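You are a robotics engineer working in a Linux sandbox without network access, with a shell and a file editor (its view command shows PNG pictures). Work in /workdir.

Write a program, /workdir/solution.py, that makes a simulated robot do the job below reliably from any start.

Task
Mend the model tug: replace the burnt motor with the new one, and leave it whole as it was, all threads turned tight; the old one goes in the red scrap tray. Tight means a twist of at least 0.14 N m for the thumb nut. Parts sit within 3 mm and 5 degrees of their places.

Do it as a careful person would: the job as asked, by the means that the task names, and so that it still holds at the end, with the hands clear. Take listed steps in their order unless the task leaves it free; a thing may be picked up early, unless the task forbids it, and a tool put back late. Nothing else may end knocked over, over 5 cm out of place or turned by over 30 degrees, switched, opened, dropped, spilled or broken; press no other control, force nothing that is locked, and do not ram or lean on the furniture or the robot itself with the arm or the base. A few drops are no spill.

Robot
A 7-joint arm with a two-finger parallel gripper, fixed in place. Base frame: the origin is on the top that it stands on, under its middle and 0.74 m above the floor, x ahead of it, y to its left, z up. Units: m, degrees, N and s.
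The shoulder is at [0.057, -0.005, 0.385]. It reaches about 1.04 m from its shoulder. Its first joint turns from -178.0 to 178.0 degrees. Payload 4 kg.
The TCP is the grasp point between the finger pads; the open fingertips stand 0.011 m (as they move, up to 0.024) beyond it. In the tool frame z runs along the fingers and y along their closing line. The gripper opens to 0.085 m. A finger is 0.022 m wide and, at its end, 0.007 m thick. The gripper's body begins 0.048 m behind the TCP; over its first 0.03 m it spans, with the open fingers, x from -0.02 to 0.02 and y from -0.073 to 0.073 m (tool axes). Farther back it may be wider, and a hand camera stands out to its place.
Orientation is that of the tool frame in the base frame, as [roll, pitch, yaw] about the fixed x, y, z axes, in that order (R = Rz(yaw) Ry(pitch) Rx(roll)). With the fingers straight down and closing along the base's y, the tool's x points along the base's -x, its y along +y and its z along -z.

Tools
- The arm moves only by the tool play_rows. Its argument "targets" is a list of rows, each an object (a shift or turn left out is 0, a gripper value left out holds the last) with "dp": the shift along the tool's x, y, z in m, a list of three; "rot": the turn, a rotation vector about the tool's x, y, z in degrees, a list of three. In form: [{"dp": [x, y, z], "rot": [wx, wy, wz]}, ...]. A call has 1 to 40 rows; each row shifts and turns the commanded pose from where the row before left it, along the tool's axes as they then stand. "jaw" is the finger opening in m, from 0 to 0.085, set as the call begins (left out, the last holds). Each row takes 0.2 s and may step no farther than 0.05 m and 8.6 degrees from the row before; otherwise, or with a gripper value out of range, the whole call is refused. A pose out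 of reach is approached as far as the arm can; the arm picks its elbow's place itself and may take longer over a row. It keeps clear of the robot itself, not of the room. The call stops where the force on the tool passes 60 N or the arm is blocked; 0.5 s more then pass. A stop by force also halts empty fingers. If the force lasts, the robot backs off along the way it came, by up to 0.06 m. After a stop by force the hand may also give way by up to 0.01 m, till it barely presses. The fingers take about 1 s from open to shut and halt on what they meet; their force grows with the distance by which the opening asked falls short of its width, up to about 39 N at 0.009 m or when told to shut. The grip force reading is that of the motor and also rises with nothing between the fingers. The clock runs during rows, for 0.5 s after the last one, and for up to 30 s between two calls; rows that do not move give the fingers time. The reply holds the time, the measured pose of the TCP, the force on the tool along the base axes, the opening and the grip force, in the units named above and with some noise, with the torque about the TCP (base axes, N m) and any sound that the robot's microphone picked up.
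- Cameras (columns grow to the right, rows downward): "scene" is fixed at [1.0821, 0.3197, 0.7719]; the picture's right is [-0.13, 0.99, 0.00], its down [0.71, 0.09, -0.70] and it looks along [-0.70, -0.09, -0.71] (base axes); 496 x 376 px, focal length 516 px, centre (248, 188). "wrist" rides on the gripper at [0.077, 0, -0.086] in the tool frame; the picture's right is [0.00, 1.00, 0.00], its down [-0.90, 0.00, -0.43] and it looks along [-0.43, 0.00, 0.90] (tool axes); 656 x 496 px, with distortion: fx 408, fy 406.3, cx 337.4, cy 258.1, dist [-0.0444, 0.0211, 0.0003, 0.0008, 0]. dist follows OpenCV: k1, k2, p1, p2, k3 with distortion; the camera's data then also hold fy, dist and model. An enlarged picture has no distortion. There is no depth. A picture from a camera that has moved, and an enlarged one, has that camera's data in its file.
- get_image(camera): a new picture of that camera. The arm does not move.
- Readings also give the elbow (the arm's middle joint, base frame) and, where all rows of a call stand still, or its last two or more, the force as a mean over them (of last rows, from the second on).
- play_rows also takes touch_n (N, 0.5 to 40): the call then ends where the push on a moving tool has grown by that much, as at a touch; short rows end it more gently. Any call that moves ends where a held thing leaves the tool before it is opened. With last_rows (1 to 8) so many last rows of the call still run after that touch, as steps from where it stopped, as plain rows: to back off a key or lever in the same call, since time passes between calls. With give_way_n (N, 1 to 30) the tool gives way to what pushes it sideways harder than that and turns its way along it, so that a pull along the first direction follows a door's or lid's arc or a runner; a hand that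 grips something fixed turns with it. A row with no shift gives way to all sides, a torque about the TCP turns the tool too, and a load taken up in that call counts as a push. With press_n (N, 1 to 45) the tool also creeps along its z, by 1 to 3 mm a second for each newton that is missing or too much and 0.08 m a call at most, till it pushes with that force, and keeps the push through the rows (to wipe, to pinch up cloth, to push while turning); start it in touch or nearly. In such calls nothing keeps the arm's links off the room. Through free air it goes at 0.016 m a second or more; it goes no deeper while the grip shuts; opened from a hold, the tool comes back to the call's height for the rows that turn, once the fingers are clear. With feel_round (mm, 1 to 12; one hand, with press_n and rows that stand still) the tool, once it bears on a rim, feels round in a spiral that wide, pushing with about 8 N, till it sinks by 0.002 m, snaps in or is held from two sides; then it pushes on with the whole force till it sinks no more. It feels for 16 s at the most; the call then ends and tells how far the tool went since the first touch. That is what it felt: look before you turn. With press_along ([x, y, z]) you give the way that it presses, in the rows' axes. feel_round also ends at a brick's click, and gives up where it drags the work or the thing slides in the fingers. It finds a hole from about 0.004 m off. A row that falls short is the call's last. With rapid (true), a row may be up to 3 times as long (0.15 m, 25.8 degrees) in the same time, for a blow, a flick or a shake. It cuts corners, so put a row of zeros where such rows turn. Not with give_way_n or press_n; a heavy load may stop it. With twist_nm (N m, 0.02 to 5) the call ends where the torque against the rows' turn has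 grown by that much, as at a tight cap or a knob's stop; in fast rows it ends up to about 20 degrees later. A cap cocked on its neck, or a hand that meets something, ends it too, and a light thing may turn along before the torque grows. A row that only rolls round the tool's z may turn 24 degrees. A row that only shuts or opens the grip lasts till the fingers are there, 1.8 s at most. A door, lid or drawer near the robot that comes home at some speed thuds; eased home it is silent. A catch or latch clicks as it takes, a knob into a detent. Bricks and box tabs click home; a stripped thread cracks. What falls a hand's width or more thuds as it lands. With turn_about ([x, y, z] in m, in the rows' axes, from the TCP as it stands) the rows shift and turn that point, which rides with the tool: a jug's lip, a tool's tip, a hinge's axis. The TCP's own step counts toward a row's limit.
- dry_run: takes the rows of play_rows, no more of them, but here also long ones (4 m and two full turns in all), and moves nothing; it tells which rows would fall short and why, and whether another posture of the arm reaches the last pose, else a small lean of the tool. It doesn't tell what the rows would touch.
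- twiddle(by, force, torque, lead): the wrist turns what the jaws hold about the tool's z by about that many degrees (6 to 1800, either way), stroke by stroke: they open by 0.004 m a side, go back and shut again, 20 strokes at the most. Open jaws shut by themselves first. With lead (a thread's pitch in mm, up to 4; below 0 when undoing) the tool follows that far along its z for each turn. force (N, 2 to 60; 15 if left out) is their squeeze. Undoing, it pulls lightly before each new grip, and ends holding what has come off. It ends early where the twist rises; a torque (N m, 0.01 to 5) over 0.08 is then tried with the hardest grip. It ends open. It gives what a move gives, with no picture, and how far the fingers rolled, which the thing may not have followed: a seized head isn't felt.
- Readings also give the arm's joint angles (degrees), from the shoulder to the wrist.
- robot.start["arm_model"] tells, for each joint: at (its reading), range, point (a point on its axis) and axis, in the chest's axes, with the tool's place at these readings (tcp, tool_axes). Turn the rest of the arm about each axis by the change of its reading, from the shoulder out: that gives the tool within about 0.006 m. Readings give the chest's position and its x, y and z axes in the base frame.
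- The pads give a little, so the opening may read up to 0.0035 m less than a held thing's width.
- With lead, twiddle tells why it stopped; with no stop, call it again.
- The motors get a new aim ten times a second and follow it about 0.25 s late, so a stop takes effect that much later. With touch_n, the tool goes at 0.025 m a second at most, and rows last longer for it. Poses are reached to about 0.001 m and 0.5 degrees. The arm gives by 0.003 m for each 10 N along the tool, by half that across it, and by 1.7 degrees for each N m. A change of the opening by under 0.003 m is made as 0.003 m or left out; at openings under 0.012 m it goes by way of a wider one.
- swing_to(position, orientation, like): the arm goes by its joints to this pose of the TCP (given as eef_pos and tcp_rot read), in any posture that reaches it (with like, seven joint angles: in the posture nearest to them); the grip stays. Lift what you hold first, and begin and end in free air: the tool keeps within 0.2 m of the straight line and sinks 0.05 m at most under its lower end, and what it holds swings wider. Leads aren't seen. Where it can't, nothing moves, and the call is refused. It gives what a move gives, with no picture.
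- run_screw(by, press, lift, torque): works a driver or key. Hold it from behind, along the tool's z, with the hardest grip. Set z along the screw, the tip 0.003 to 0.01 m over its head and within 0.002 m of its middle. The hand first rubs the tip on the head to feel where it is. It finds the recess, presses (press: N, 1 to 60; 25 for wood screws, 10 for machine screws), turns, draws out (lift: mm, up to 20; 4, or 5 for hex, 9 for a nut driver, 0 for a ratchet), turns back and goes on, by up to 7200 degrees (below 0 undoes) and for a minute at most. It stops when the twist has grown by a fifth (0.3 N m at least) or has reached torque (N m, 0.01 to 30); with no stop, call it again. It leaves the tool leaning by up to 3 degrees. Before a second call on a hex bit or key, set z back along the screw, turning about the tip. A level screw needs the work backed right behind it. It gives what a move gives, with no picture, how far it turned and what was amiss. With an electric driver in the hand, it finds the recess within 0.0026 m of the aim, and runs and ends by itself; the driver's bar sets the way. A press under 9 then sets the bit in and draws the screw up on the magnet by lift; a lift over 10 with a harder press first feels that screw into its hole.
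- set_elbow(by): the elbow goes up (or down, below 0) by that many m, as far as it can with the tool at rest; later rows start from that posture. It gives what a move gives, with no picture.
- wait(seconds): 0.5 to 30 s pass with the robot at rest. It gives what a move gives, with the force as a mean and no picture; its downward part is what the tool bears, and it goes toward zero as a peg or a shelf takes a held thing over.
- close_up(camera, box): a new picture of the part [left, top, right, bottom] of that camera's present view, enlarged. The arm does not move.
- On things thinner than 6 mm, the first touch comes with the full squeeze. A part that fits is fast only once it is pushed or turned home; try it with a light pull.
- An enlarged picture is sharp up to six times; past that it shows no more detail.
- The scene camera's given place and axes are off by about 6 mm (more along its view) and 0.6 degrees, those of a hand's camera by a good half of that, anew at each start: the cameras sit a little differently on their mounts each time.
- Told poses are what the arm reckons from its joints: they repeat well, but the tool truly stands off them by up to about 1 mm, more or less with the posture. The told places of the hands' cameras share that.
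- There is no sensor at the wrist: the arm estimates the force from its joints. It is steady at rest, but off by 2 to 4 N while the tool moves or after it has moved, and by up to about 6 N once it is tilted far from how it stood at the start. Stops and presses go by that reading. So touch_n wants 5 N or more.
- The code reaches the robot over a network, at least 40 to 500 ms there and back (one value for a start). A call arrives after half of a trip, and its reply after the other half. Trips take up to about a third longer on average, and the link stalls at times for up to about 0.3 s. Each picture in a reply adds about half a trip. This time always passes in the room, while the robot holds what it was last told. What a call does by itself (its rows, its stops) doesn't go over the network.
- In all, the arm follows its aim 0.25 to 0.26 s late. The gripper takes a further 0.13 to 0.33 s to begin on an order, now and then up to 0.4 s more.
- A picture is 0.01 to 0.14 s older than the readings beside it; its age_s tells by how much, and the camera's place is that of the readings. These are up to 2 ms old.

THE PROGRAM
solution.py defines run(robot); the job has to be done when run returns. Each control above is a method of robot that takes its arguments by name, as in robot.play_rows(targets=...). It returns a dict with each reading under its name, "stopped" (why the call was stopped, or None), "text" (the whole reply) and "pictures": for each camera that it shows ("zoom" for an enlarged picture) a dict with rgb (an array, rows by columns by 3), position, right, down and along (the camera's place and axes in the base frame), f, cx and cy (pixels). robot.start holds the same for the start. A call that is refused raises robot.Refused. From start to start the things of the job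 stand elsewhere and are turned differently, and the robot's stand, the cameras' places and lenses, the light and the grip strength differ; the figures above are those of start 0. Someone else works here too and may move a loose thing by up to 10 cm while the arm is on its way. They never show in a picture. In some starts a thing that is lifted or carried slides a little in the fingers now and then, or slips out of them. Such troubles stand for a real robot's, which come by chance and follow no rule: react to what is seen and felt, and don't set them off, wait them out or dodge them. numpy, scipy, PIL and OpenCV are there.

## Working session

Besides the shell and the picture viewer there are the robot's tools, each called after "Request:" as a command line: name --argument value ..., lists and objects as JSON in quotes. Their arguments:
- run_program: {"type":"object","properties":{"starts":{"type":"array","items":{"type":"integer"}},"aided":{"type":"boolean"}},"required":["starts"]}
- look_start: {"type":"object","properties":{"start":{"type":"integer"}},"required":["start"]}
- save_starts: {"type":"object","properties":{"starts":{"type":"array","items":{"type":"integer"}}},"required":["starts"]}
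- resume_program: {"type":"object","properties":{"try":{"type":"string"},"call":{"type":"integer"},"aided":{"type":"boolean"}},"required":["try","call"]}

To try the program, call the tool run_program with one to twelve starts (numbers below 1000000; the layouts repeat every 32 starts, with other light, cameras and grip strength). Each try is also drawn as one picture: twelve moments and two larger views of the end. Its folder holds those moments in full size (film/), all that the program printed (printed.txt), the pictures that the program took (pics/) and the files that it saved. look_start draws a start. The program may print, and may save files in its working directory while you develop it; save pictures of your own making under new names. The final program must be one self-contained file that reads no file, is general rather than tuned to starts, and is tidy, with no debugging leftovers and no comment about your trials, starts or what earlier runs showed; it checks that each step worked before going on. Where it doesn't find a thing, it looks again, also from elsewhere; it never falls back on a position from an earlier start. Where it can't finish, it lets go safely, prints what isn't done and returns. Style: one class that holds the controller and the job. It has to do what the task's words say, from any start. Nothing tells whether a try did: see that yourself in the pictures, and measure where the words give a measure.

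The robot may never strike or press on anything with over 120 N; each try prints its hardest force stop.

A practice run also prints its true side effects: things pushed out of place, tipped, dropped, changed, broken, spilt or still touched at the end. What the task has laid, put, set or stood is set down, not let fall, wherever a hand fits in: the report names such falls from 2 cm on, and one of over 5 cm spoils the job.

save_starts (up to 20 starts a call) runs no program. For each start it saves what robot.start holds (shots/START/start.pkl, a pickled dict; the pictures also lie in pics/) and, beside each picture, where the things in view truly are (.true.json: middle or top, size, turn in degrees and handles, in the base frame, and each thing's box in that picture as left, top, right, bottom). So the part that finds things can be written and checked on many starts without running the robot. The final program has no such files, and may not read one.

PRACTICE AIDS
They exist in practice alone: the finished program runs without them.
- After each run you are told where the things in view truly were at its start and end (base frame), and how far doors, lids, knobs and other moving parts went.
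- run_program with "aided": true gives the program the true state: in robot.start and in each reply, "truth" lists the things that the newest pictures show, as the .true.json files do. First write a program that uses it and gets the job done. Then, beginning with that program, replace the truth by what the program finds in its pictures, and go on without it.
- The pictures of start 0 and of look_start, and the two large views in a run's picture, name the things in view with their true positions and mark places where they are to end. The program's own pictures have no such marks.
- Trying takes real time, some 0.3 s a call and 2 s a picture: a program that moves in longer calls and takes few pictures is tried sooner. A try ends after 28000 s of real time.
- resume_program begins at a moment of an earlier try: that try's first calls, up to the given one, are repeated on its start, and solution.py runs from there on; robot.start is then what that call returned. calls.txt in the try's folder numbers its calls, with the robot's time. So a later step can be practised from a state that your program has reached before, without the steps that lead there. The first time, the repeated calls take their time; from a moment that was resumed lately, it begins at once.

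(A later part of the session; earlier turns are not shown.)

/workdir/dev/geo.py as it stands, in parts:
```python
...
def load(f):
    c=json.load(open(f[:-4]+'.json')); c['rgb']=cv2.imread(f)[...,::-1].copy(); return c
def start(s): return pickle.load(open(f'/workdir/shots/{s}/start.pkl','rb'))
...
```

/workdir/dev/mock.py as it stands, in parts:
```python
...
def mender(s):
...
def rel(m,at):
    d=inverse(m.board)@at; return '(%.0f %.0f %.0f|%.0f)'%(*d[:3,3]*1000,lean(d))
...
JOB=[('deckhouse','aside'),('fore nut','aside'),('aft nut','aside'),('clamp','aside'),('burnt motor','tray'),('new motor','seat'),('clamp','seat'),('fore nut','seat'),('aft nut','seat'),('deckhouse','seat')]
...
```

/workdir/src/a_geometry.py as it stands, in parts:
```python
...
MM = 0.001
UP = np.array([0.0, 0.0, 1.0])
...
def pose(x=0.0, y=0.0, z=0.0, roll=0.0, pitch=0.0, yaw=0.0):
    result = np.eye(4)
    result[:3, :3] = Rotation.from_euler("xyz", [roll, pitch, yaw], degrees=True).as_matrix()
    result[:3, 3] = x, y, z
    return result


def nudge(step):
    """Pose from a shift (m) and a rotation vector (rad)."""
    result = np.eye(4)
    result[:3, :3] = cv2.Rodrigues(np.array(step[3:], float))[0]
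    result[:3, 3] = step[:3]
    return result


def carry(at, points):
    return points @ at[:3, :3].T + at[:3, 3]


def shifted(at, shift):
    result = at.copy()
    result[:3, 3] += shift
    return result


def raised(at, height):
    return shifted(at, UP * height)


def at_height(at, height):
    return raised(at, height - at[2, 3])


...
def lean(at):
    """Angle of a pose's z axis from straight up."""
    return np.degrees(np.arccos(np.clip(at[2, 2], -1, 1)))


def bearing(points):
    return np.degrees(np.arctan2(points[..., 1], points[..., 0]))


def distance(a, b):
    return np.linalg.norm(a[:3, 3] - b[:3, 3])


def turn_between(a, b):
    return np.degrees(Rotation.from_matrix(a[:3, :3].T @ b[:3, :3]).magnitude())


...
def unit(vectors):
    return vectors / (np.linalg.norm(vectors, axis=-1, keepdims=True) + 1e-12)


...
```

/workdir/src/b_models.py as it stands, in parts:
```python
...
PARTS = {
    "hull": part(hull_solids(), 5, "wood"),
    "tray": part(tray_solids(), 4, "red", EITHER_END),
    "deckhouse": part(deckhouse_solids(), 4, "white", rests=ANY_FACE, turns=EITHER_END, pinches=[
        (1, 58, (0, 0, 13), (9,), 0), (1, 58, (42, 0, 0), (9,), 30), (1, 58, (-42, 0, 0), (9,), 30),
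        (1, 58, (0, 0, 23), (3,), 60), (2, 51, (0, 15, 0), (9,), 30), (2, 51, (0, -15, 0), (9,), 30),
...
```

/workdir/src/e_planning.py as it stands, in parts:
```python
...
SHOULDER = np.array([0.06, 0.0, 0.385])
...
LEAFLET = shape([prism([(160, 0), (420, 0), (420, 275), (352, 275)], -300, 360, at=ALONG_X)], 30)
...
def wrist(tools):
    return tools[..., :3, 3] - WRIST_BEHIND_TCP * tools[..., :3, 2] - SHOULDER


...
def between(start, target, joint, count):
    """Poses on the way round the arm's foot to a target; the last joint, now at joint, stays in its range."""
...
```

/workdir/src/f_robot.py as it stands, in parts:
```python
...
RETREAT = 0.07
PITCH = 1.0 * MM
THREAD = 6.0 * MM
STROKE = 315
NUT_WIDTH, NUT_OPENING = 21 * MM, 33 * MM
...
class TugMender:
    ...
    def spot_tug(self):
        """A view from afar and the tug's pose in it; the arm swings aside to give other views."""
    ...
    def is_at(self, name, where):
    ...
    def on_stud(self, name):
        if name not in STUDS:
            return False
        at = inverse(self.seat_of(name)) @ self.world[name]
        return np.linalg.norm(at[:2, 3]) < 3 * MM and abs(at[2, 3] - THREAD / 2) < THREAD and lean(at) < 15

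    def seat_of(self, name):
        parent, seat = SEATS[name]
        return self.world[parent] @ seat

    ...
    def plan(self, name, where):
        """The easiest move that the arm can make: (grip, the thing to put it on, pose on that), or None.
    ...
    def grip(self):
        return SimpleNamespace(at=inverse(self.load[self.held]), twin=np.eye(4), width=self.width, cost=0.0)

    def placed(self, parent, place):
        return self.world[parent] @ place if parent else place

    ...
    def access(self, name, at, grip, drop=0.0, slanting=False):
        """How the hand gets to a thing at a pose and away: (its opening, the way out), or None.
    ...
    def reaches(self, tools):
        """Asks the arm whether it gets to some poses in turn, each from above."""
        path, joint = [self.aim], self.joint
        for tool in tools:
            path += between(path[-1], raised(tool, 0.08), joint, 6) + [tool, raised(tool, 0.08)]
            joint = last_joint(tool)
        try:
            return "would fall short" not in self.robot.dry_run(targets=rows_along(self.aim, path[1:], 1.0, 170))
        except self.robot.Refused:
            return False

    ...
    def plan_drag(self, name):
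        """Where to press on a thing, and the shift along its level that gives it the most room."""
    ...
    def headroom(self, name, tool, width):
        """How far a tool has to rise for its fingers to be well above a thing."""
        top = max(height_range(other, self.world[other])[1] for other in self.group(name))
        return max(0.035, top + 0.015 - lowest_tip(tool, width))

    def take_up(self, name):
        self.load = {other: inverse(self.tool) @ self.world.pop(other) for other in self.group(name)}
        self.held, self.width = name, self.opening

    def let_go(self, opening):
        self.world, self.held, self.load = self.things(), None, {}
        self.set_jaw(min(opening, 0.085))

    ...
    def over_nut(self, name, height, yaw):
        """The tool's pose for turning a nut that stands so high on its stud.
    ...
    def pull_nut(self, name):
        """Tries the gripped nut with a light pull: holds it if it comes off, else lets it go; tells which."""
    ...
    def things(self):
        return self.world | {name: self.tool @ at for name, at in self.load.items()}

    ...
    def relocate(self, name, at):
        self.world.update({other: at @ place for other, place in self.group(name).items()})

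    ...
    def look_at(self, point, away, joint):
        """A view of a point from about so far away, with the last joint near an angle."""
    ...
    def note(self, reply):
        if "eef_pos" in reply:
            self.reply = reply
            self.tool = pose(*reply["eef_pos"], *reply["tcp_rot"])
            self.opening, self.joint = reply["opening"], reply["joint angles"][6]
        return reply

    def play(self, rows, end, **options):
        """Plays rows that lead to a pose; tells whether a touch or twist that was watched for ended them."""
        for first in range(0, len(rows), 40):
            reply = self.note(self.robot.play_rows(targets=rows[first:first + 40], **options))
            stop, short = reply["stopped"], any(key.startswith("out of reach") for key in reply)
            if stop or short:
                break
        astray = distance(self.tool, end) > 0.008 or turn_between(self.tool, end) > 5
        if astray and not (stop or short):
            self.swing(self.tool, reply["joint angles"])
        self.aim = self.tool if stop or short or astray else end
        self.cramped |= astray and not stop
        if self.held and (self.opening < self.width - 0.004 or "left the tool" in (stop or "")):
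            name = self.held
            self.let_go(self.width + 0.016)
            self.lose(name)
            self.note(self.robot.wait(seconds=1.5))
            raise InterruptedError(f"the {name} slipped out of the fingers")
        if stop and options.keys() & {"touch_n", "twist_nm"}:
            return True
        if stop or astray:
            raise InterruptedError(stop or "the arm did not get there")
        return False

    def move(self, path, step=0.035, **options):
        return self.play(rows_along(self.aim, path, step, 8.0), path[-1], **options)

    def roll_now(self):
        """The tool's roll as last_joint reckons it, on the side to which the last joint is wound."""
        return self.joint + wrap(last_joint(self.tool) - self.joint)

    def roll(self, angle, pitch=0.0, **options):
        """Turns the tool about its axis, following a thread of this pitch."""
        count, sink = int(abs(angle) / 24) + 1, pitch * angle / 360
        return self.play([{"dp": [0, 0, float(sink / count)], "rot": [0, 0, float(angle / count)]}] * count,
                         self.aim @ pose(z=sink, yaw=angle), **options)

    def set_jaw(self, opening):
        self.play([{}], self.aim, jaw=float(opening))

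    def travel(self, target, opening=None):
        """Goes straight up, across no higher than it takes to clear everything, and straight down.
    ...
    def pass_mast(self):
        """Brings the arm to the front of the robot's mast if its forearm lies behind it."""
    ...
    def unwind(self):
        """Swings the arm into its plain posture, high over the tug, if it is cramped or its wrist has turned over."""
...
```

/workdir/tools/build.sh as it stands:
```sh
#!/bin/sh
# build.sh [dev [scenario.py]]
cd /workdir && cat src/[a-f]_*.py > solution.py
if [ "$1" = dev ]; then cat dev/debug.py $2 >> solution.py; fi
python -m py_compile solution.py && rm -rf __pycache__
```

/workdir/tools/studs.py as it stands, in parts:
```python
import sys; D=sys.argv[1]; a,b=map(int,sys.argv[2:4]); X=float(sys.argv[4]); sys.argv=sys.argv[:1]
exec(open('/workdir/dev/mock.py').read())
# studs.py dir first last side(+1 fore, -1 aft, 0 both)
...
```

```bash
cd /workdir; python - <<'E'
import pickle
s=pickle.load(open('shots/1/start.pkl','rb'))
print(s.keys()); print(s['arm_model']); print(s['joint angles'], s['elbow'])
E
ls shots | wc -l; ls shots | tr '\n' ' '; cat runs/060_start1/printed.txt | cut -c1-170
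```

```text
dict_keys(['stopped', 'text', 't', 'eef_pos', 'tcp_rot', 'wrist_force', 'moment', 'opening', 'grip_force', 'joint angles', 'elbow', 'chest position', 'chest axes', 'pictures', 'arm_model'])
{'at': [14.86, 28.29, -25.77, 75.7, 12.09, 78.69, 139.66], 'range': [[-175.0, 175.0], [-126.0, 126.0], [-175.0, 175.0], [2.0, 145.0], [-175.0, 175.0], [-117.0, 117.0], [-175.0, 175.0]], 'point': [[0.06, 0.0, -0.1283], [0.0614, -0.0052, 0.0], [0.1594, 0.0142, 0.1853], [0.2519, 0.0447, 0.3718], [0.404, 0.1818, 0.3323], [0.4831, 0.2492, 0.3115], [0.4829, 0.2494, 0.1441]], 'axis': [[0.0, 0.0, 1.0], [-0.2565, 0.9666, 0.0], [-0.4581, -0.1216, -0.8805], [-0.6009, 0.7723, 0.206], [-0.7478, -0.6343, 0.1961], [-0.6467, 0.7627, 0.0008], [0.0005, -0.0006, 1.0]], 'slides': [False, False, False, False, False, False, False], 'tcp': [0.4828, 0.2495, 0.002], 'tool_axes': [[-1.0, 0.0008, 0.0005], [0.0008, 1.0, 0.0006], [-0.0005, 0.0006, -1.0]]}
[14.9, 28.3, -25.8, 75.7, 12.1, 78.7, 139.7] [0.2521, 0.045, 0.757]
52
0 1 10 11 12 13 14 15 16 17 18 19 2 20 21 22 23 24 25 26 27 28 29 291 297 3 30 306 307 308 31 312 315 316 317 323 329 338 339 340 344 347 348 349 372 4 404 5 6 7 8 9 to (40.0 110.0 220.0|180.0 0.0 -4.0)
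   t6 lean 0 z 387 swivel 8 elbow z 0.76 gap 270 [ 7 26 19 77 -9 78  7] 
   t7 lean 0 z 219 swivel 8 elbow z 0.72 gap 269 [  6  36  16  93 -12  52  10] 
to (41.6 110.0 94.0|180.0 0.0 45.8)
   t10 lean 0 z 220 swivel 1 elbow z 0.72 gap 270 [-2 36  3 92 -2 52 52] 
   t11 lean 0 z 94 swivel 0 elbow z 0.66 gap 236 [-3 49  2 97 -2 35 52] 
to (41.6 110.0 94.0|180.0 0.0 -84.0)
   t16 lean 0 z 94 swivel 26 elbow z 0.64 gap 236 [ 17  53  35  98 -41  43 -46] 
to (-66.2 119.1 85.8|180.0 -45.0 -45.4)
   t18 lean 22 z 94 swivel 16 elbow z 0.68 gap 151 [ 26  46  25 125 -47  -1 -28] 
   t19 lean 45 z 94 swivel 16 elbow z 0.60 gap 51 [ 44  58  20 140 -50 -37 -35] 
   t20 lean 45 z 94 swivel 11 elbow z 0.61 gap 51 [ 40  58  14 140 -55 -41 -29] 
   t21 lean 45 z 85 swivel 10 elbow z 0.60 gap 45 [ 40  59  13 139 -54 -42 -31] 
to (-56.0 109.0 280.0|180.0 0.0 -5.4)
   t23 lean 45 z 185 swivel 15 elbow z 0.71 gap 117 [ 48  40  26 142 -67 -30  -7] stopped in row 5: the arm was blocked (upper arm on somethin
!! stopped in row 5: the arm was blocked (upper arm on something outside); the commanded pose is now the measured one
to (88.0 0.0 156.0|180.0 0.0 64.8)
   t25 lean 42 z 175 swivel 17 elbow z 0.71 gap 133 [ 44  40  29 140 -59 -24  -1] stopped in row 3: the arm was blocked (upper arm on somethin
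!! stopped in row 3: the arm was blocked (upper arm on something outside); the commanded pose is now the measured one
to (83.5 18.4 130.5|180.0 -58.0 -75.4)
   t27 lean 50 z 175 swivel 26 elbow z 0.64 gap 91 [  44   52   36  118 -114  -25   38] 
   t28 lean 50 z 175 swivel 11 elbow z 0.67 gap 91 [  31   48   17  118 -103  -39   29] 
   t30 lean 58 z 175 swivel 13 elbow z 0.61 gap 67 [  26   57   17   99 -116  -50   35] 
   t31 lean 58 z 175 swivel 5 elbow z 0.62 gap 67 [  21   56    8   99 -110  -56   31] 
   t32 lean 59 z 137 swivel 6 elbow z 0.59 gap 41 [  21   61    9   97 -109  -55   28] 
to (16.9 110.0 63.8|180.0 32.2 0.0)
   t32 lean 58 z 150 swivel 6 elbow z 0.60 gap 52 [  21   59    8   98 -109  -55   29] 
   t34 lean 35 z 150 swivel -12 elbow z 0.64 gap 139 [   2   53  -13   87 -130  -64   91] 
   t35 lean 35 z 151 swivel -12 elbow z 0.64 gap 140 [   2   53  -13   87 -130  -64   91] 
   t37 lean 26 z 151 swivel -30 elbow z 0.59 gap 224 [ -15   62  -32   67 -146  -86  144] 
   t38 lean 26 z 150 swivel -17 elbow z 0.60 gap 223 [  -8   59  -18   68 -157  -82  151] 
   t39 lean 32 z 151 swivel -34 elbow z 0.55 gap 242 [ -18   67  -36   61 -152  -94  164] 
   t41 lean 32 z 151 swivel -16 elbow z 0.58 gap 241 [ -10   63  -16   61 -167  -90  174] 
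   t42 lean 32 z 64 swivel -31 elbow z 0.51 gap 190 [ -16   74  -31   60 -152  -86  166] 
to (-9.8 116.3 78.5|-162.5 30.8 -170.9)
   t43 lean 32 z 78 swivel -35 elbow z 0.51 gap 199 [ -17   73  -35   61 -150  -87  164] 
   t45 lean 18 z 78 swivel -103 elbow z 0.32 gap 200 [ -33   99 -100   82  -90 -113  175] 
!! the arm did not get there
to (67.5 116.2 52.9|180.0 -58.0 -14.6)
   t47 lean 10 z 78 swivel -89 elbow z 0.39 gap 184 [-38  90 -88 104 -81 -94 140] 
   t50 lean 10 z 78 swivel -8 elbow z 0.66 gap 184 [  -4   49   -9  106 -142  -26  170] 
   t52 lean 35 z 78 swivel 36 elbow z 0.59 gap 138 [  37   61   43  129 -155   34  139] 
   t54 lean 35 z 78 swivel 23 elbow z 0.62 gap 138 [  27   55   29  129 -174   31  163] 
   t56 lean 58 z 101 swivel 73 elbow z 0.36 gap 7 [  55   93   63  137 -174   66   94] stopped in row 5: the arm was blocked (forearm on something 
!! stopped in row 5: the arm was blocked (forearm on something outside); the commanded pose is now the measured one
to (90.0 111.0 72.0|180.0 0.0 0.0)
   t58 lean 37 z 101 swivel 49 elbow z 0.56 gap 148 [  42   65   57  127 -138   43  104] 
   t60 lean 37 z 101 swivel 20 elbow z 0.64 gap 163 [  23   52   28  126 -168   30  147] 
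   t62 lean 13 z 101 swivel -11 elbow z 0.67 gap 218 [ -10   48  -13  102 -143  -21  145] 
   t63 lean 0 z 101 swivel -21 elbow z 0.63 gap 239 [ -17   55  -25   86 -151  -45  161] 
   t64 lean 0 z 72 swivel -25 elbow z 0.60 gap 222 [ -19   59  -28   86 -145  -44  157] 
t 63.7 pics 0
```

```bash
cd /workdir
cat > dev/arm.py <<'E'
exec(open('/workdir/dev/base.py').read())
AM=pickle.load(open('/workdir/shots/1/start.pkl','rb'))['arm_model']
P0=np.array(AM['point'])+[0,0,.385]; A0=unit(np.array(AM['axis'])); Q0=np.radians(AM['at']); LIM=np.radians(AM['range'])
T0=np.eye(4); T0[:3,:3]=Rotation.from_matrix(np.array(AM['tool_axes']).T).as_matrix(); T0[:3,3]=np.array(AM['tcp'])+[0,0,.385]
def fk(q):
    T=np.eye(4); P=[];A=[]
    for p,a,d in zip(P0,A0,q-Q0):
        P.append(T[:3,:3]@p+T[:3,3]); A.append(T[:3,:3]@a)
        S=nudge(np.r_[0,0,0,a*d]); S[:3,3]=p-S[:3,:3]@p; T=T@S
    return T@T0,np.array(P),np.array(A)
def ik(q,target,W=np.ones(7),n=12):
    for _ in range(n):
        T,P,A=fk(q); e=np.r_[target[:3,3]-T[:3,3],cv2.Rodrigues(target[:3,:3]@T[:3,:3].T)[0].ravel()]
        if np.abs(e).max()<1e-4: break
        J=np.r_[np.cross(A,T[:3,3]-P).T,A.T]; w=W.copy()
        for k in range(3):
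            d=w*(J.T@np.linalg.solve((J*w)@J.T+1e-4*np.eye(6),e)); d*=min(1,0.3/np.abs(d).max())
            out=(q+d<LIM[:,0])|(q+d>LIM[:,1])
            if not out.any(): break
            w[out]=0
        q=np.clip(q+d,*LIM.T)
    return q
def swiv(q):
    T,P,A=fk(q); e=P[3]-SHOULDER; w=unit(P[5]-SHOULDER); up=unit(UP-w*w[2]); return np.degrees(np.arctan2(e@np.cross(up,w),e@up))
if __name__=='__main__' and sys.argv[0].endswith('arm.py'):
    D=[([15,28,-26,76,12,79,140],[7,26,19,77,-9,78,7]),([6,36,16,93,-12,52,10],[-2,36,3,92,-2,52,52]),([-3,49,2,97,-2,35,52],[17,53,35,98,-41,43,-46]),([17,53,35,98,-41,43,-46],[26,46,25,125,-47,-1,-28]),([26,46,25,125,-47,-1,-28],[44,58,20,140,-50,-37,-35]),([40,59,13,139,-54,-42,-31],[48,40,26,142,-67,-30,-7]),([21,59,8,98,-109,-55,29],[2,53,-13,87,-130,-64,91]),([-17,73,-35,61,-150,-87,164],[-33,99,-100,82,-90,-113,175]),([27,55,29,129,-174,31,163],[55,93,63,137,-174,66,94])]
    for a,b in D:
        q=np.radians(a); A=fk(q)[0]; B=fk(np.radians(b))[0]
        way=between(A,B,a[6],30) if abs(a[4])<100 else [A@nudge(np.r_[(inverse(A)@B)[:3,3]*k/30,cv2.Rodrigues((inverse(A)@B)[:3,:3])[0].ravel()*k/30]) for k in range(1,31)]
        for t in way: q=ik(q,t)
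        print(np.round(np.degrees(q)).astype(int),b,'%.0f %.0f'%(swiv(q),swiv(np.radians(b))))
E
python dev/arm.py
```

```text
[ 7 26 19 77 -9 78  7] [7, 26, 19, 77, -9, 78, 7] 8 8
[-2 36  3 92 -2 52 52] [-2, 36, 3, 92, -2, 52, 52] 0 1
[ 17  53  35  98 -41  43 -46] [17, 53, 35, 98, -41, 43, -46] 26 26
[ 26  46  25 125 -43  -1 -32] [26, 46, 25, 125, -47, -1, -28] 17 17
[ 43  58  19 140 -51 -38 -34] [44, 58, 20, 140, -50, -37, -35] 15 16
[ 48  40  26 142 -67 -30  -7] [48, 40, 26, 142, -67, -30, -7] 15 15
[   2   53  -13   87 -130  -64   91] [2, 53, -13, 87, -130, -64, 91] -12 -12
[ -33   99 -100   82  -90 -113  175] [-33, 99, -100, 82, -90, -113, 175] -103 -103
[  54   91   61  137 -175   66   97] [55, 93, 63, 137, -174, 66, 94] 71 73
```

```bash
cd /workdir && cat > dev/kin.py <<'E'
"""kinematic mock of the robot: runs travel/plan of the real class, records the arm's clearances"""
exec(open('/workdir/dev/arm.py').read().split("if __name__")[0])
exec(open('/workdir/dev/mock.py').read().split('\n',1)[1].split("if __name__")[0])
K=np.linspace(0,1,14)[:,None]
LQ=np.array([(x,.165+.193*t,.265*t) for x in np.linspace(-.25,.33,30) for t in np.linspace(0,1,16)])
def gaps(q,B):
    T,P,A=fk(q); s,e,w=carry(B,P[[1,3,5]]); X=np.r_[s+K*(e-s),e+K*(w-e)]
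    shelf=np.hypot(np.maximum(.34-X[:,1],0),np.maximum(.745-X[:,2],0)).min()
    return 1000*(shelf-.046),1000*(np.linalg.norm(X[:,None]-LQ,axis=2).min()-.046),1000*(.565-X[:,1].max()-.046),1000*e[2]
def null(q):
    T,P,A=fk(q); return np.linalg.svd(np.r_[np.cross(A,T[:3,3]-P).T,A.T])[2][-1]
class Kin:
    Refused=KeyError
    def __init__(s,st,H):
        s.start=st; s.q=np.radians(st['joint angles']); s.cmd=fk(s.q)[0]; s.B=inverse(H); s.o=.085; s.log=[]; s.ev=[]; s.tag=''
    def rec(s): s.log.append((*gaps(s.q,s.B),swiv(s.q),s.tag))
    def reply(s,**k):
        T,P,A=fk(s.q)
        return {'t':0,'eef_pos':T[:3,3],'tcp_rot':Rotation.from_matrix(T[:3,:3]).as_euler('xyz',degrees=True),'opening':s.o,'joint angles':list(np.degrees(s.q)),'elbow':list(P[3]),'stopped':None,**k}
    def play_rows(s,targets,jaw=None,**o):
        if jaw is not None: s.o=jaw
        for r in targets:
            rot=np.radians(r.get('rot',[0,0,0])); dp=np.array(r.get('dp',[0,0,0]))
            s.cmd=s.cmd@nudge(np.r_[dp,rot])
            if abs(rot[:2]).max()==0 and rot[2] and abs(dp).max()<1e-3: s.q[6]-=rot[2]
            s.q=ik(s.q,s.cmd); s.rec(); T=fk(s.q)[0]
            if distance(T,s.cmd)>.008 or turn_between(T,s.cmd)>5: s.cmd=T; s.ev.append('short'); return s.reply(**{'out of reach':1})
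        return s.reply()
    def set_elbow(s,by):
        goal=max(8,.5*abs(swiv(s.q))); s.ev.append('e')
        for _ in range(100):
            if abs(swiv(s.q))<=goal: break
            n=null(s.q); c=min((s.q+.04*n,s.q-.04*n),key=lambda q:abs(swiv(q)))
            if (c<LIM[:,0]).any() or (c>LIM[:,1]).any(): break
            s.q=ik(c,s.cmd); s.rec()
        return s.reply()
    def swing_to(s,position,orientation,like):
        T=pose(*position,*orientation); q=ik(np.radians(np.array(like,float)),T,n=40); a=s.q; s.ev.append('swing')
        for k in np.linspace(0,1,12): s.q=a+k*(q-a); s.rec()
        s.cmd=T; return s.reply()
    def dry_run(s,targets):
        q,cmd=s.q,s.cmd
        for r in targets:
            step=np.r_[r['dp'],np.radians(r['rot'])]; n=int(max(np.linalg.norm(step[:3])/.05,np.linalg.norm(step[3:])/.15))+1
            for k in range(1,n+1): t=cmd@nudge(step*k/n); q=ik(q,t)
            cmd=t; T=fk(q)[0]
            if distance(T,t)>.004 or turn_between(T,t)>3: return {'would fall short':1}
        return {}
    def wait(s,seconds): return s.reply()
def rig(s):
    m=mender(s); del m.reaches, m.unwind
    m.keep_out=[(f,m.board) for f in (LEAFLET,*([SHELF] if 'SHELF' in globals() else []))]
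    R=m.robot=Kin(m.robot.start,m.board); m.note(R.reply()); m.aim=m.tool; R.rec(); return m
def k_survey(m):
    m.robot.tag='survey'; H=m.board; m.pass_mast(); m.unwind(); m.travel(H@pose(z=.32,roll=180),.085)
    for yaw in (-80,80,0): m.travel(H@pose(z=.215,roll=180,yaw=yaw))
def k_locate(m,name):
    m.look=lambda:None; m.robot.tag='look '+name; at=m.world.pop(name); m.missing[name]=(at,{})
    try:
        m.look_at(at[:3,3],.2,0)
        for t in (50,-50): m.look_at(at[:3,3],.06+np.linalg.norm(PARTS[name].form.high),t)
    finally: m.world[name]=at; m.missing.clear()
def k_pick(m,name,grip):
    planned=m.world[name]@grip.at; opening,way=m.access(name,m.world[name],grip,slanting=True)
    hover=way*(m.headroom(name,planned,grip.width) if way is UP else RETREAT); m.shunned.append(planned)
    m.travel(shifted(planned,hover),opening); m.move([planned]); m.set_jaw(grip.width); m.take_up(name)
    m.move([shifted(m.aim,UP*.015 if way is UP else hover)]); m.shunned.pop()
def k_put(m,name,parent,place):
    P=m.placed(parent,place); tool=P@inverse(m.load[name]); m.travel(raised(tool,.025)); m.move([tool]); m.let_go(m.width+.012); m.relocate(name,P)
    m.move([raised(m.aim,m.headroom(name,m.aim,m.width))])
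def k_bring(m,name,where,out):
    m.robot.tag=name+'>'+where; fails=0
    for k in range(10):
        try:
            if not m.held and m.is_at(name,where): return True
            if not m.held and m.on_stud(name):
                m.unwind(); yaw=bearing(m.seat_of(name)[:3,3]-SHOULDER)+np.clip(m.roll_now(),-120,120)
                m.travel(m.over_nut(name,.035,yaw),NUT_OPENING); m.move([m.over_nut(name,.006,yaw)]); m.roll(m.joint-STROKE/2); m.set_jaw(NUT_WIDTH)
                m.world[name]=raised(m.seat_of(name),THREAD); m.take_up(name)
            t=time.process_time(); mv=m.plan(name,None if m.held and fails>1 else where); t=time.process_time()-t
            if not mv:
                tool,sh=m.plan_drag(name)
                if tool is None: out.append('STUCK'); return False
                m.travel(raised(tool,RETREAT),0.); m.move([tool]); m.move([shifted(tool,sh)]); m.move([raised(m.aim,RETREAT)])
                m.relocate(name,shifted(m.world[name],sh)); out.append('drag'); continue
            g,parent,place=mv; P=m.placed(parent,place); a=m.things()[name]@g.at; b=P@g.at
            wy=lambda t:1000*carry(inverse(m.board),wrist(t)+SHOULDER)[1]
            out.append('%s t%.0f/%.0f y%.0f/%.0f%s'%(rel(m,P) if not parent else parent,180-lean(a),180-lean(b),wy(a),wy(b),' %.0fs'%t if t>3 else ''))
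            if not m.held: k_pick(m,name,g)
            k_put(m,name,parent,place); fails=0
        except InterruptedError as e: out.append('!'+str(e)[:24]); fails=fails+1 if m.held else 0
        except RuntimeError as e: out.append('!!'+str(e)[:24]); return False
    out.append('LOOP'); return False
def worst(R,first=0):
    L=R.log[first:]; o=[]
    for k,n in enumerate(('shelf','leaf','wall','elbow')):
        l=min(L,key=lambda l:l[k]); o.append('%s %.0f'%(n,l[k])+(' [%s]'%l[5] if l[k]<(40,40,40,400)[k] else ''))
    return ' '.join(o)+' swivel %.0f..%.0f'%(min(l[4] for l in L),max(l[4] for l in L))
E
cat > dev/t_kin.py <<'E'
exec(open('/workdir/dev/kin.py').read())
import warnings; warnings.filterwarnings('ignore')
for s in map(int,sys.argv[1:]):
    m=rig(s); R=m.robot; g0=R.log[0][0]; out=[]
    try: k_survey(m)
    except InterruptedError as e: out.append('!survey '+str(e))
    g1=min(l[0] for l in R.log); n=len(R.log)
    for name in ('tray','new motor'): k_locate(m,name)
    ok=all(k_bring(m,*j,out) for j in JOB)
    print(s,'sh y %.0f'%(1000*carry(R.B,SHOULDER)[1]),'start %.0f survey %.0f |'%(g0,g1),worst(R,n),ok,len(out),[o for o in out if o[0] in '!SLd'],' '.join(R.ev),flush=True)
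E
(python dev/t_kin.py $(seq 0 2 31) 291 297 306 307 308 312 315 316 317 323 > /tmp/k0.txt 2>&1 &) ; time python dev/t_kin.py $(seq 1 2 31) 329 338 339 340 344 347 348 349 372 404 > /tmp/k1.txt 2>&1; sleep 20; cat /tmp/k0.txt /tmp/k1.txt | sort -n | cut -c1-220
```

```text
0 sh y 100 start 355 survey 247 | shelf 120 leaf 211 wall 329 elbow 448 swivel -33..37 True 10 [] 
1 sh y 143 start -14 survey -14 | shelf 63 leaf 202 wall 266 elbow 444 swivel -0..51 True 10 [] 
2 sh y 3 start 367 survey 298 | shelf 147 leaf 213 wall 354 elbow 443 swivel -28..44 True 10 [] 
3 sh y 33 start 309 survey 210 | shelf 49 leaf 194 wall 207 elbow 461 swivel -10..61 True 10 [] e
4 sh y 143 start 138 survey 138 | shelf 108 leaf 206 wall 302 elbow 451 swivel -44..46 True 10 [] swing
5 sh y 43 start 113 survey 113 | shelf 123 leaf 231 wall 316 elbow 448 swivel -17..52 True 10 [] 
6 sh y 50 start 81 survey 81 | shelf 81 leaf 196 wall 283 elbow 464 swivel -1..49 True 10 [] e
7 sh y 1 start 379 survey 241 | shelf 134 leaf 202 wall 323 elbow 460 swivel -16..52 True 11 [] e
8 sh y 135 start 172 survey 172 | shelf 120 leaf 234 wall 318 elbow 458 swivel -27..43 True 10 [] e
9 sh y 83 start 24 survey 24 | shelf 86 leaf 206 wall 311 elbow 460 swivel -32..33 True 10 [] 
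10 sh y 100 start 250 survey 163 | shelf 87 leaf 202 wall 281 elbow 457 swivel -6..55 True 11 [] e
11 sh y 43 start 166 survey 166 | shelf 110 leaf 252 wall 318 elbow 464 swivel -33..50 True 10 [] 
12 sh y 143 start 180 survey 180 | shelf 106 leaf 217 wall 312 elbow 466 swivel -19..36 True 10 [] 
13 sh y 100 start 276 survey 189 | shelf 31 [clamp>aside] leaf 201 wall 244 elbow 459 swivel -12..50 True 10 [] e
14 sh y 100 start 209 survey 144 | shelf 91 leaf 239 wall 271 elbow 456 swivel -1..58 True 10 [] e
15 sh y 43 start 295 survey 258 | shelf 102 leaf 201 wall 319 elbow 472 swivel -22..36 True 10 [] 
16 sh y 143 start 227 survey 227 | shelf 134 leaf 219 wall 345 elbow 469 swivel -38..33 True 10 [] 
17 sh y 100 start 286 survey 193 | shelf 88 leaf 202 wall 292 elbow 460 swivel -15..49 True 11 [] e
18 sh y 33 start 329 survey 219 | shelf 97 leaf 248 wall 283 elbow 463 swivel -9..59 True 10 [] e
19 sh y 83 start 310 survey 192 | shelf 58 leaf 222 wall 272 elbow 461 swivel -8..56 True 10 [] e
20 sh y 33 start 294 survey 205 | shelf 116 leaf 215 wall 298 elbow 461 swivel -6..60 True 10 [] e
21 sh y 50 start 132 survey 132 | shelf 116 leaf 222 wall 303 elbow 462 swivel -1..53 True 10 [] e
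22 sh y 43 start 272 survey 257 | shelf 90 leaf 205 wall 298 elbow 458 swivel -22..46 True 10 [] 
23 sh y 100 start 322 survey 251 | shelf 113 leaf 207 wall 322 elbow 448 swivel -35..36 True 10 [] 
24 sh y 33 start 113 survey 106 | shelf 75 leaf 209 wall 295 elbow 444 swivel -14..44 True 10 [] 
25 sh y 100 start 252 survey 189 | shelf 111 leaf 207 wall 298 elbow 459 swivel -13..50 True 10 [] e
26 sh y 43 start 163 survey 163 | shelf 98 leaf 220 wall 295 elbow 438 swivel -8..57 True 10 [] 
27 sh y 83 start 286 survey 158 | shelf 102 leaf 197 wall 237 elbow 461 swivel -6..61 True 11 [] e
28 sh y 83 start 334 survey 188 | shelf 31 [burnt motor>tray] leaf 190 wall 199 elbow 461 swivel -6..57 True 10 [] e
29 sh y 83 start 202 survey 170 | shelf 93 leaf 199 wall 233 elbow 460 swivel -8..60 True 11 [] e
30 sh y 100 start 230 survey 146 | shelf 32 [burnt motor>tray] leaf 188 wall 194 elbow 455 swivel -0..59 True 10 [] e
31 sh y 100 start 290 survey 207 | shelf 43 leaf 201 wall 263 elbow 461 swivel -18..46 True 10 [] e
291 sh y 33 start 210 survey 195 | shelf 52 leaf 190 wall 199 elbow 460 swivel -11..62 True 10 [] e
297 sh y 83 start 62 survey 62 | shelf 107 leaf 206 wall 313 elbow 464 swivel -17..50 True 10 [] e
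306 sh y 33 start 304 survey 204 | shelf 92 leaf 240 wall 276 elbow 460 swivel -8..61 True 10 [] e
307 sh y 83 start -25 survey -25 | shelf 66 leaf 222 wall 282 elbow 464 swivel -14..52 True 10 [] swing swing swing swing swing e
308 sh y 33 start 358 survey 180 | shelf 114 leaf 215 wall 287 elbow 460 swivel -1..63 True 10 [] e
312 sh y 33 start 214 survey 194 | shelf 49 leaf 193 wall 205 elbow 461 swivel -1..61 True 10 [] e
315 sh y 83 start 327 survey 169 | shelf 99 leaf 195 wall 233 elbow 459 swivel -8..61 True 11 [] e
316 sh y 83 start 286 survey 183 | shelf 34 [burnt motor>tray] leaf 187 wall 193 elbow 462 swivel -5..58 True 10 [] e
317 sh y 83 start 251 survey 174 | shelf 92 leaf 200 wall 235 elbow 460 swivel -9..60 True 11 [] e
323 sh y 33 start 304 survey 204 | shelf 48 leaf 196 wall 210 elbow 460 swivel -11..61 True 10 [] e
329 sh y 83 start 237 survey 169 | shelf 88 leaf 206 wall 282 elbow 460 swivel -4..60 True 10 [] e
338 sh y 33 start 287 survey 202 | shelf 94 leaf 243 wall 279 elbow 461 swivel -7..61 True 10 [] e
339 sh y 83 start 257 survey 179 | shelf 55 leaf 222 wall 268 elbow 460 swivel -4..59 True 10 [] e
340 sh y 33 start 140 survey 140 | shelf 126 leaf 215 wall 311 elbow 463 swivel -10..56 True 10 [] e
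344 sh y 33 start 58 survey 58 | shelf 80 leaf 209 wall 301 elbow 445 swivel -31..43 True 10 [] 
347 sh y 83 start 107 survey 107 | shelf 95 leaf 165 wall 194 elbow 439 swivel -14..58 True 11 [] 
348 sh y 83 start 326 survey 222 | shelf 33 [clamp>aside] leaf 201 wall 242 elbow 465 swivel -17..49 True 10 [] e
349 sh y 83 start 288 survey 188 | shelf 92 leaf 201 wall 237 elbow 461 swivel -13..57 True 11 [] e
372 sh y 33 start 267 survey 198 | shelf 115 leaf 215 wall 292 elbow 461 swivel -4..61 True 10 [] e
404 sh y 33 start 308 survey 206 | shelf 117 leaf 215 wall 298 elbow 461 swivel -6..59 True 10 [] e
real	1m40.094s
user	1m40.362s
sys	0m0.636s
```

```bash
cd /workdir && cat > /tmp/t.py <<'E'
exec(open('/workdir/dev/kin.py').read())
B=inverse(pose(.51,-.143))
for q in ([48,40,26,142,-67,-30,-7],[44,40,29,140,-59,-24,-1],[55,93,63,137,-174,66,94],[14.9,28.3,-25.8,75.7,12.1,78.7,139.7]):
    q=np.radians(q); print(np.array(gaps(q,B)), carry(B,fk(q)[1][[1,3,5]]).round(3).tolist())
for s in (1,307,9,297,344):
    m=rig(s); print(s,carry(m.robot.B,fk(m.robot.q)[1][[1,3,5]]).round(3).tolist(), bearing(m.board[:3,0]))
E
python /tmp/t.py; cat dev/sc_room.py; ls runs/061_start1 runs/061_start1/pics
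```

```text
[ -6.51 116.61 177.46 705.51] [[-0.446, 0.139, 0.385], [-0.263, 0.342, 0.706], [-0.22, 0.271, 0.402]]
[ -4.57 131.15 190.93 705.32] [[-0.446, 0.139, 0.385], [-0.249, 0.328, 0.705], [-0.197, 0.25, 0.405]]
[329.16   6.69  37.14 357.32] [[-0.446, 0.14, 0.385], [-0.202, 0.482, 0.357], [-0.182, 0.181, 0.267]]
[-14.27 272.4  126.37 756.77] [[-0.449, 0.138, 0.385], [-0.258, 0.188, 0.757], [-0.027, 0.393, 0.696]]
1 [[-0.449, 0.138, 0.385], [-0.258, 0.188, 0.757], [-0.027, 0.393, 0.696]] 0.0
307 [[-0.505, 0.081, 0.385], [-0.417, 0.246, 0.762], [-0.127, 0.359, 0.714]] 89.99999999999999
9 [[-0.511, 0.078, 0.385], [-0.369, 0.049, 0.78], [-0.159, 0.275, 0.719]] 89.99999999999999
297 [[-0.509, 0.078, 0.385], [-0.305, 0.097, 0.752], [-0.072, 0.283, 0.653]] 89.99999999999999
344 [[-0.51, 0.028, 0.385], [-0.294, 0.034, 0.746], [-0.123, 0.282, 0.659]] 89.99999999999999
def scenario(m):
    scene,H=m.spot_tug(); m.board=H; m.pass_mast()
    h=float(bearing(H[:3,3]-SHOULDER))
    print('tug',H[:3,3],bearing(H[:3,0]))
    for p,yaw,up in (((0.05,-0.02,0.40),90,25),((0.05,-0.02,0.40),135,25),((0.1,-0.02,0.45),45,25),((-0.1,-0.05,0.45),90,35)):
        z=(H@pose(yaw=yaw)@pose(pitch=-(up-25))) [:3,0]
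        t=H@pose(*p,yaw=yaw)@pose(pitch=90-(up-25))
        print(m.swing(t,[h-30,30,0,100,90,90,0]),m.reply['joint angles'],m.reply['stopped'])
        m.look()
runs/061_start1:
calls.txt
detail.txt
film
film.png
log.pkl
pics
printed.txt
solution.py

runs/061_start1/pics:
000_scene.json
000_scene.png
000_wrist.json
000_wrist.png
001_scene.json
001_scene.png
004_wrist.json
004_wrist.png
006_wrist.json
006_wrist.png
008_wrist.json
008_wrist.png
011_wrist.json
011_wrist.png
```

```bash
cd /workdir && cat > dev/sc_setel.py <<'E'
def swivel(m):
    e=np.array(m.reply['elbow'])-SHOULDER; w=unit(wrist(m.tool)); up=unit(UP-w*w[2]); return np.degrees(np.arctan2(e@np.cross(up,w),e@up))
def scenario(m):
    scene,H=m.spot_tug(); m.board=H; m.world={}
    P=lambda x,y,z,*a:H@pose(x*MM,y*MM,z*MM,*a)
    def show(tag,t0=None): print(tag,'swivel %.1f z %.3f'%(swivel(m),m.reply['elbow'][2]),np.round(m.reply['joint angles']).astype(int).tolist(),'' if t0 is None else 'dt %.1f moved %.1fmm %.1fdeg'%(m.reply['t']-t0[0],1000*distance(t0[1],m.tool),turn_between(t0[1],m.tool)))
    def go(t): m.move(between(m.aim,t,m.joint,12))
    def up(by=0.3):
        t0=m.reply['t'],m.tool; m.note(m.robot.set_elbow(by=by)); show('   set %.2f'%by,t0)
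    go(P(0,0,300,180,0,0))
    for k,(a,b) in enumerate(((P(0,-50,200,180,0,100),P(0,-50,200,180,0,-60)),(P(-150,-100,150,180,0,-100),P(-150,-100,150,180,0,100)),(P(150,-130,150,180,0,120),P(150,-130,150,180,0,-120)),
                (P(0,-130,150,180,0,90),P(0,-130,150,180,-50,-90)@pose()),(P(0,-130,150,180,0,-90),P(0,-130,150,180,40,0)),(P(0,-130,150,180,0,0),P(0,-130,150,180,-40,0)))):
        try:
            go(at_height(a,.25)); go(a); show('at %d'%k); up(); go(b); show(' rolled'); up(); 
            if k==0: print(m.reply['text'])
            up(); up(0.02); up(1.0 if k%2 else .1)
        except Exception as e: print('!!',repr(e)[:200])
    go(P(0,-100,250,180,0,0)); show('plain'); m.roll(120,PITCH); show('pure roll'); m.roll(-120); show('pure roll')
E
tools/build.sh dev dev/sc_setel.py; cat dev/t_drops.py
```

```text
"""t_drops.py name seed count : plan the recovery from random lying poses"""
import sys; A=sys.argv[1:]; sys.argv=sys.argv[:1]
exec(open('/workdir/dev/mock.py').read())
name,seed,count=A[0],int(A[1]),int(A[2]); rng=np.random.default_rng(seed); ok=0; T=[]
for k in range(count):
    s=int(rng.integers(32)); m=mender(s); out=[]
    upto={'fore nut':7,'clamp':6,'new motor':5,'burnt motor':4,'deckhouse':0,'funnel':1,'wheelhouse':1}[name]
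    for n,w in JOB[:upto]: bring(m,n,w,out)
    out=[]; th=PARTS[name]
    if name=='deckhouse': m.world['funnel']=m.board@pose(.3,-.1,.03); m.world['wheelhouse']=m.board@pose(.3,-.17,.0275)
    while True:
        rest=th.rests[rng.integers(min(len(th.rests),2 if name=='clamp' else 9))]; x,y=rng.uniform(-.17,.17),rng.normal(0,.075)
        level=MAT_TOP if abs(y)>0.04 or name in('clamp','deckhouse') else DECK_TOP
        at=resting(th.form,m.board@pose(x,y,yaw=rng.uniform(0,360))@rest,level)
        if -.19<y<.14 and m.has_room([(th.form,raised(at,0.6*MM))],m.obstacles(name),0.0002) and borne(m.obstacles(name),name,at[:3,3],level,0.002): break
    m.relocate(name,at); t=time.time()
    r=bring(m,name,'tray' if name=='burnt motor' else 'seat',out); ok+=r; T.append(time.time()-t)
    if not r or len(out)>int(A[3]) or T[-1]>25: print(s,rel(m,at),'yaw %.0f'%bearing((inverse(m.board)@at)[:3,1]),' | '.join(out),flush=True)
print(name,ok,'of',count,'time',np.percentile(T,[50,90,100]))
```

Request:
run_program --starts '[2]' --aided true

```text
start 2: the program ran to its end; ended at 140 s after 53 calls; force stops 0; side effects: none; picture: runs/062_start2/film.png
truly, at the start (base frame, m): new motor middle [0.155, -0.288, 0.02], turned 82.0 degrees; tug deckhouse middle [0.057, -0.51, 0.102], turned -90.0 degrees; tug wheelhouse middle [0.057, -0.544, 0.143], turned -90.0 degrees; yellow funnel middle [0.057, -0.48, 0.143], turned -90.0 degrees; tug tray top [0.107, -0.745, 0.014], turned -90.0 degrees; tug hull middle [0.057, -0.51, 0.062], turned -90.0 degrees; tug repair board middle [0.027, -0.51, 0.005], turned -90.0 degrees
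truly, at the end (base frame, m): new motor middle [0.155, -0.288, 0.02], turned 82.0 degrees; tug deckhouse middle [0.057, -0.51, 0.102], turned -90.0 degrees; tug wheelhouse middle [0.057, -0.544, 0.143], turned -90.0 degrees; yellow funnel middle [0.057, -0.48, 0.143], turned -90.0 degrees; tug tray top [0.107, -0.745, 0.014], turned -90.0 degrees; tug hull middle [0.057, -0.51, 0.062], turned -90.0 degrees; tug repair board middle [0.027, -0.51, 0.005], turned -90.0 degrees; red scrap tray middle [0.107, -0.745, 0.021], turned -90.0 degrees; leaflet middle [0.329, -0.553, 0.133], turned -92.0 degrees
0, 16, 28, 102] dt 1.2 moved 0.1mm 0.0deg
!! Refused('1.0 is not a number from -0.4 to 0.4')
at 2 swivel -18.6 z 0.565 [-109, 65, -18, 47, 17, 70, 125] 
   set 0.30 swivel -10.2 z 0.571 [-106, 64, -9, 47, 8, 69, 129] dt 1.5 moved 0.8mm 0.1deg
 rolled swivel 31.5 z 0.553 [-91, 66, 37, 49, -35, 73, -92] 
   set 0.30 swivel 18.2 z 0.567 [-95, 64, 22, 49, -22, 70, -97] dt 1.8 moved 0.9mm 0.1deg
   set 0.30 swivel 5.1 z 0.573 [-100, 63, 8, 48, -8, 69, -104] dt 1.6 moved 0.2mm 0.0deg
   set 0.02 swivel 5.1 z 0.573 [-100, 63, 8, 48, -8, 69, -104] dt 1.2 moved 0.2mm 0.1deg
   set 0.10 swivel 5.1 z 0.573 [-100, 63, 8, 48, -8, 69, -104] dt 1.1 moved 0.1mm 0.0deg
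at 3 swivel -31.4 z 0.645 [-129, 52, -39, 88, 39, 53, 76] 
   set 0.30 swivel -8.9 z 0.678 [-113, 46, -10, 89, 10, 46, 98] dt 2.2 moved 0.3mm 0.0deg
 rolled swivel 66.5 z 0.465 [-44, 78, 70, 94, -26, 44, -78] 
   set 0.30 swivel 6.4 z 0.618 [-74, 56, 10, 93, 52, 56, -140] dt 4.0 moved 0.2mm 0.2deg
   set 0.30 swivel 6.7 z 0.618 [-74, 56, 10, 93, 52, 56, -140] dt 1.2 moved 0.3mm 0.1deg
   set 0.02 swivel 6.7 z 0.618 [-74, 56, 10, 93, 52, 56, -140] dt 1.2 moved 0.1mm 0.1deg
!! Refused('1.0 is not a number from -0.4 to 0.4')
at 4 swivel -14.5 z 0.672 [-117, 47, -18, 88, 18, 48, -89] 
   set 0.30 swivel -8.9 z 0.678 [-113, 46, -10, 89, 10, 46, -83] dt 1.4 moved 0.8mm 0.1deg
 rolled swivel -25.3 z 0.461 [-106, 80, -22, 26, 26, 116, 7] 
   set 0.30 swivel -15.4 z 0.465 [-104, 79, -12, 26, 18, 115, 9] dt 1.5 moved 0.4mm 0.1deg
   set 0.30 swivel -16.2 z 0.465 [-104, 79, -12, 26, 18, 115, 9] dt 1.3 moved 0.2mm 0.1deg
   set 0.02 swivel -16.2 z 0.465 [-104, 79, -12, 26, 18, 115, 9] dt 1.2 moved 0.0mm 0.0deg
   set 0.10 swivel -16.2 z 0.465 [-104, 79, -12, 26, 18, 115, 9] dt 1.1 moved 0.0mm 0.0deg
at 5 swivel -14.2 z 0.674 [-117, 47, -18, 89, 18, 47, 1] 
   set 0.30 swivel -8.1 z 0.679 [-112, 46, -9, 89, 10, 46, 8] dt 1.4 moved 0.5mm 0.0deg
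 rolled swivel -13.4 z 0.690 [-129, 44, -18, 128, 13, -27, 15] 
   set 0.30 swivel -9.3 z 0.694 [-125, 43, -12, 128, 20, -28, 7] dt 1.5 moved 0.6mm 0.1deg
   set 0.30 swivel -9.4 z 0.694 [-125, 43, -12, 128, 20, -28, 7] dt 1.2 moved 0.1mm 0.1deg
   set 0.02 swivel -9.4 z 0.694 [-125, 43, -12, 128, 20, -28, 7] dt 1.2 moved 0.1mm 0.0deg
!! Refused('1.0 is not a number from -0.4 to 0.4')
plain swivel -16.0 z 0.717 [-117, 38, -23, 85, 16, 60, 0] 
pure roll swivel 46.4 z 0.654 [-69, 49, 65, 87, -46, 74, -72] 
pure roll swivel -15.8 z 0.716 [-117, 38, -22, 85, 16, 60, 0] 
t 139.8 pics 1
```

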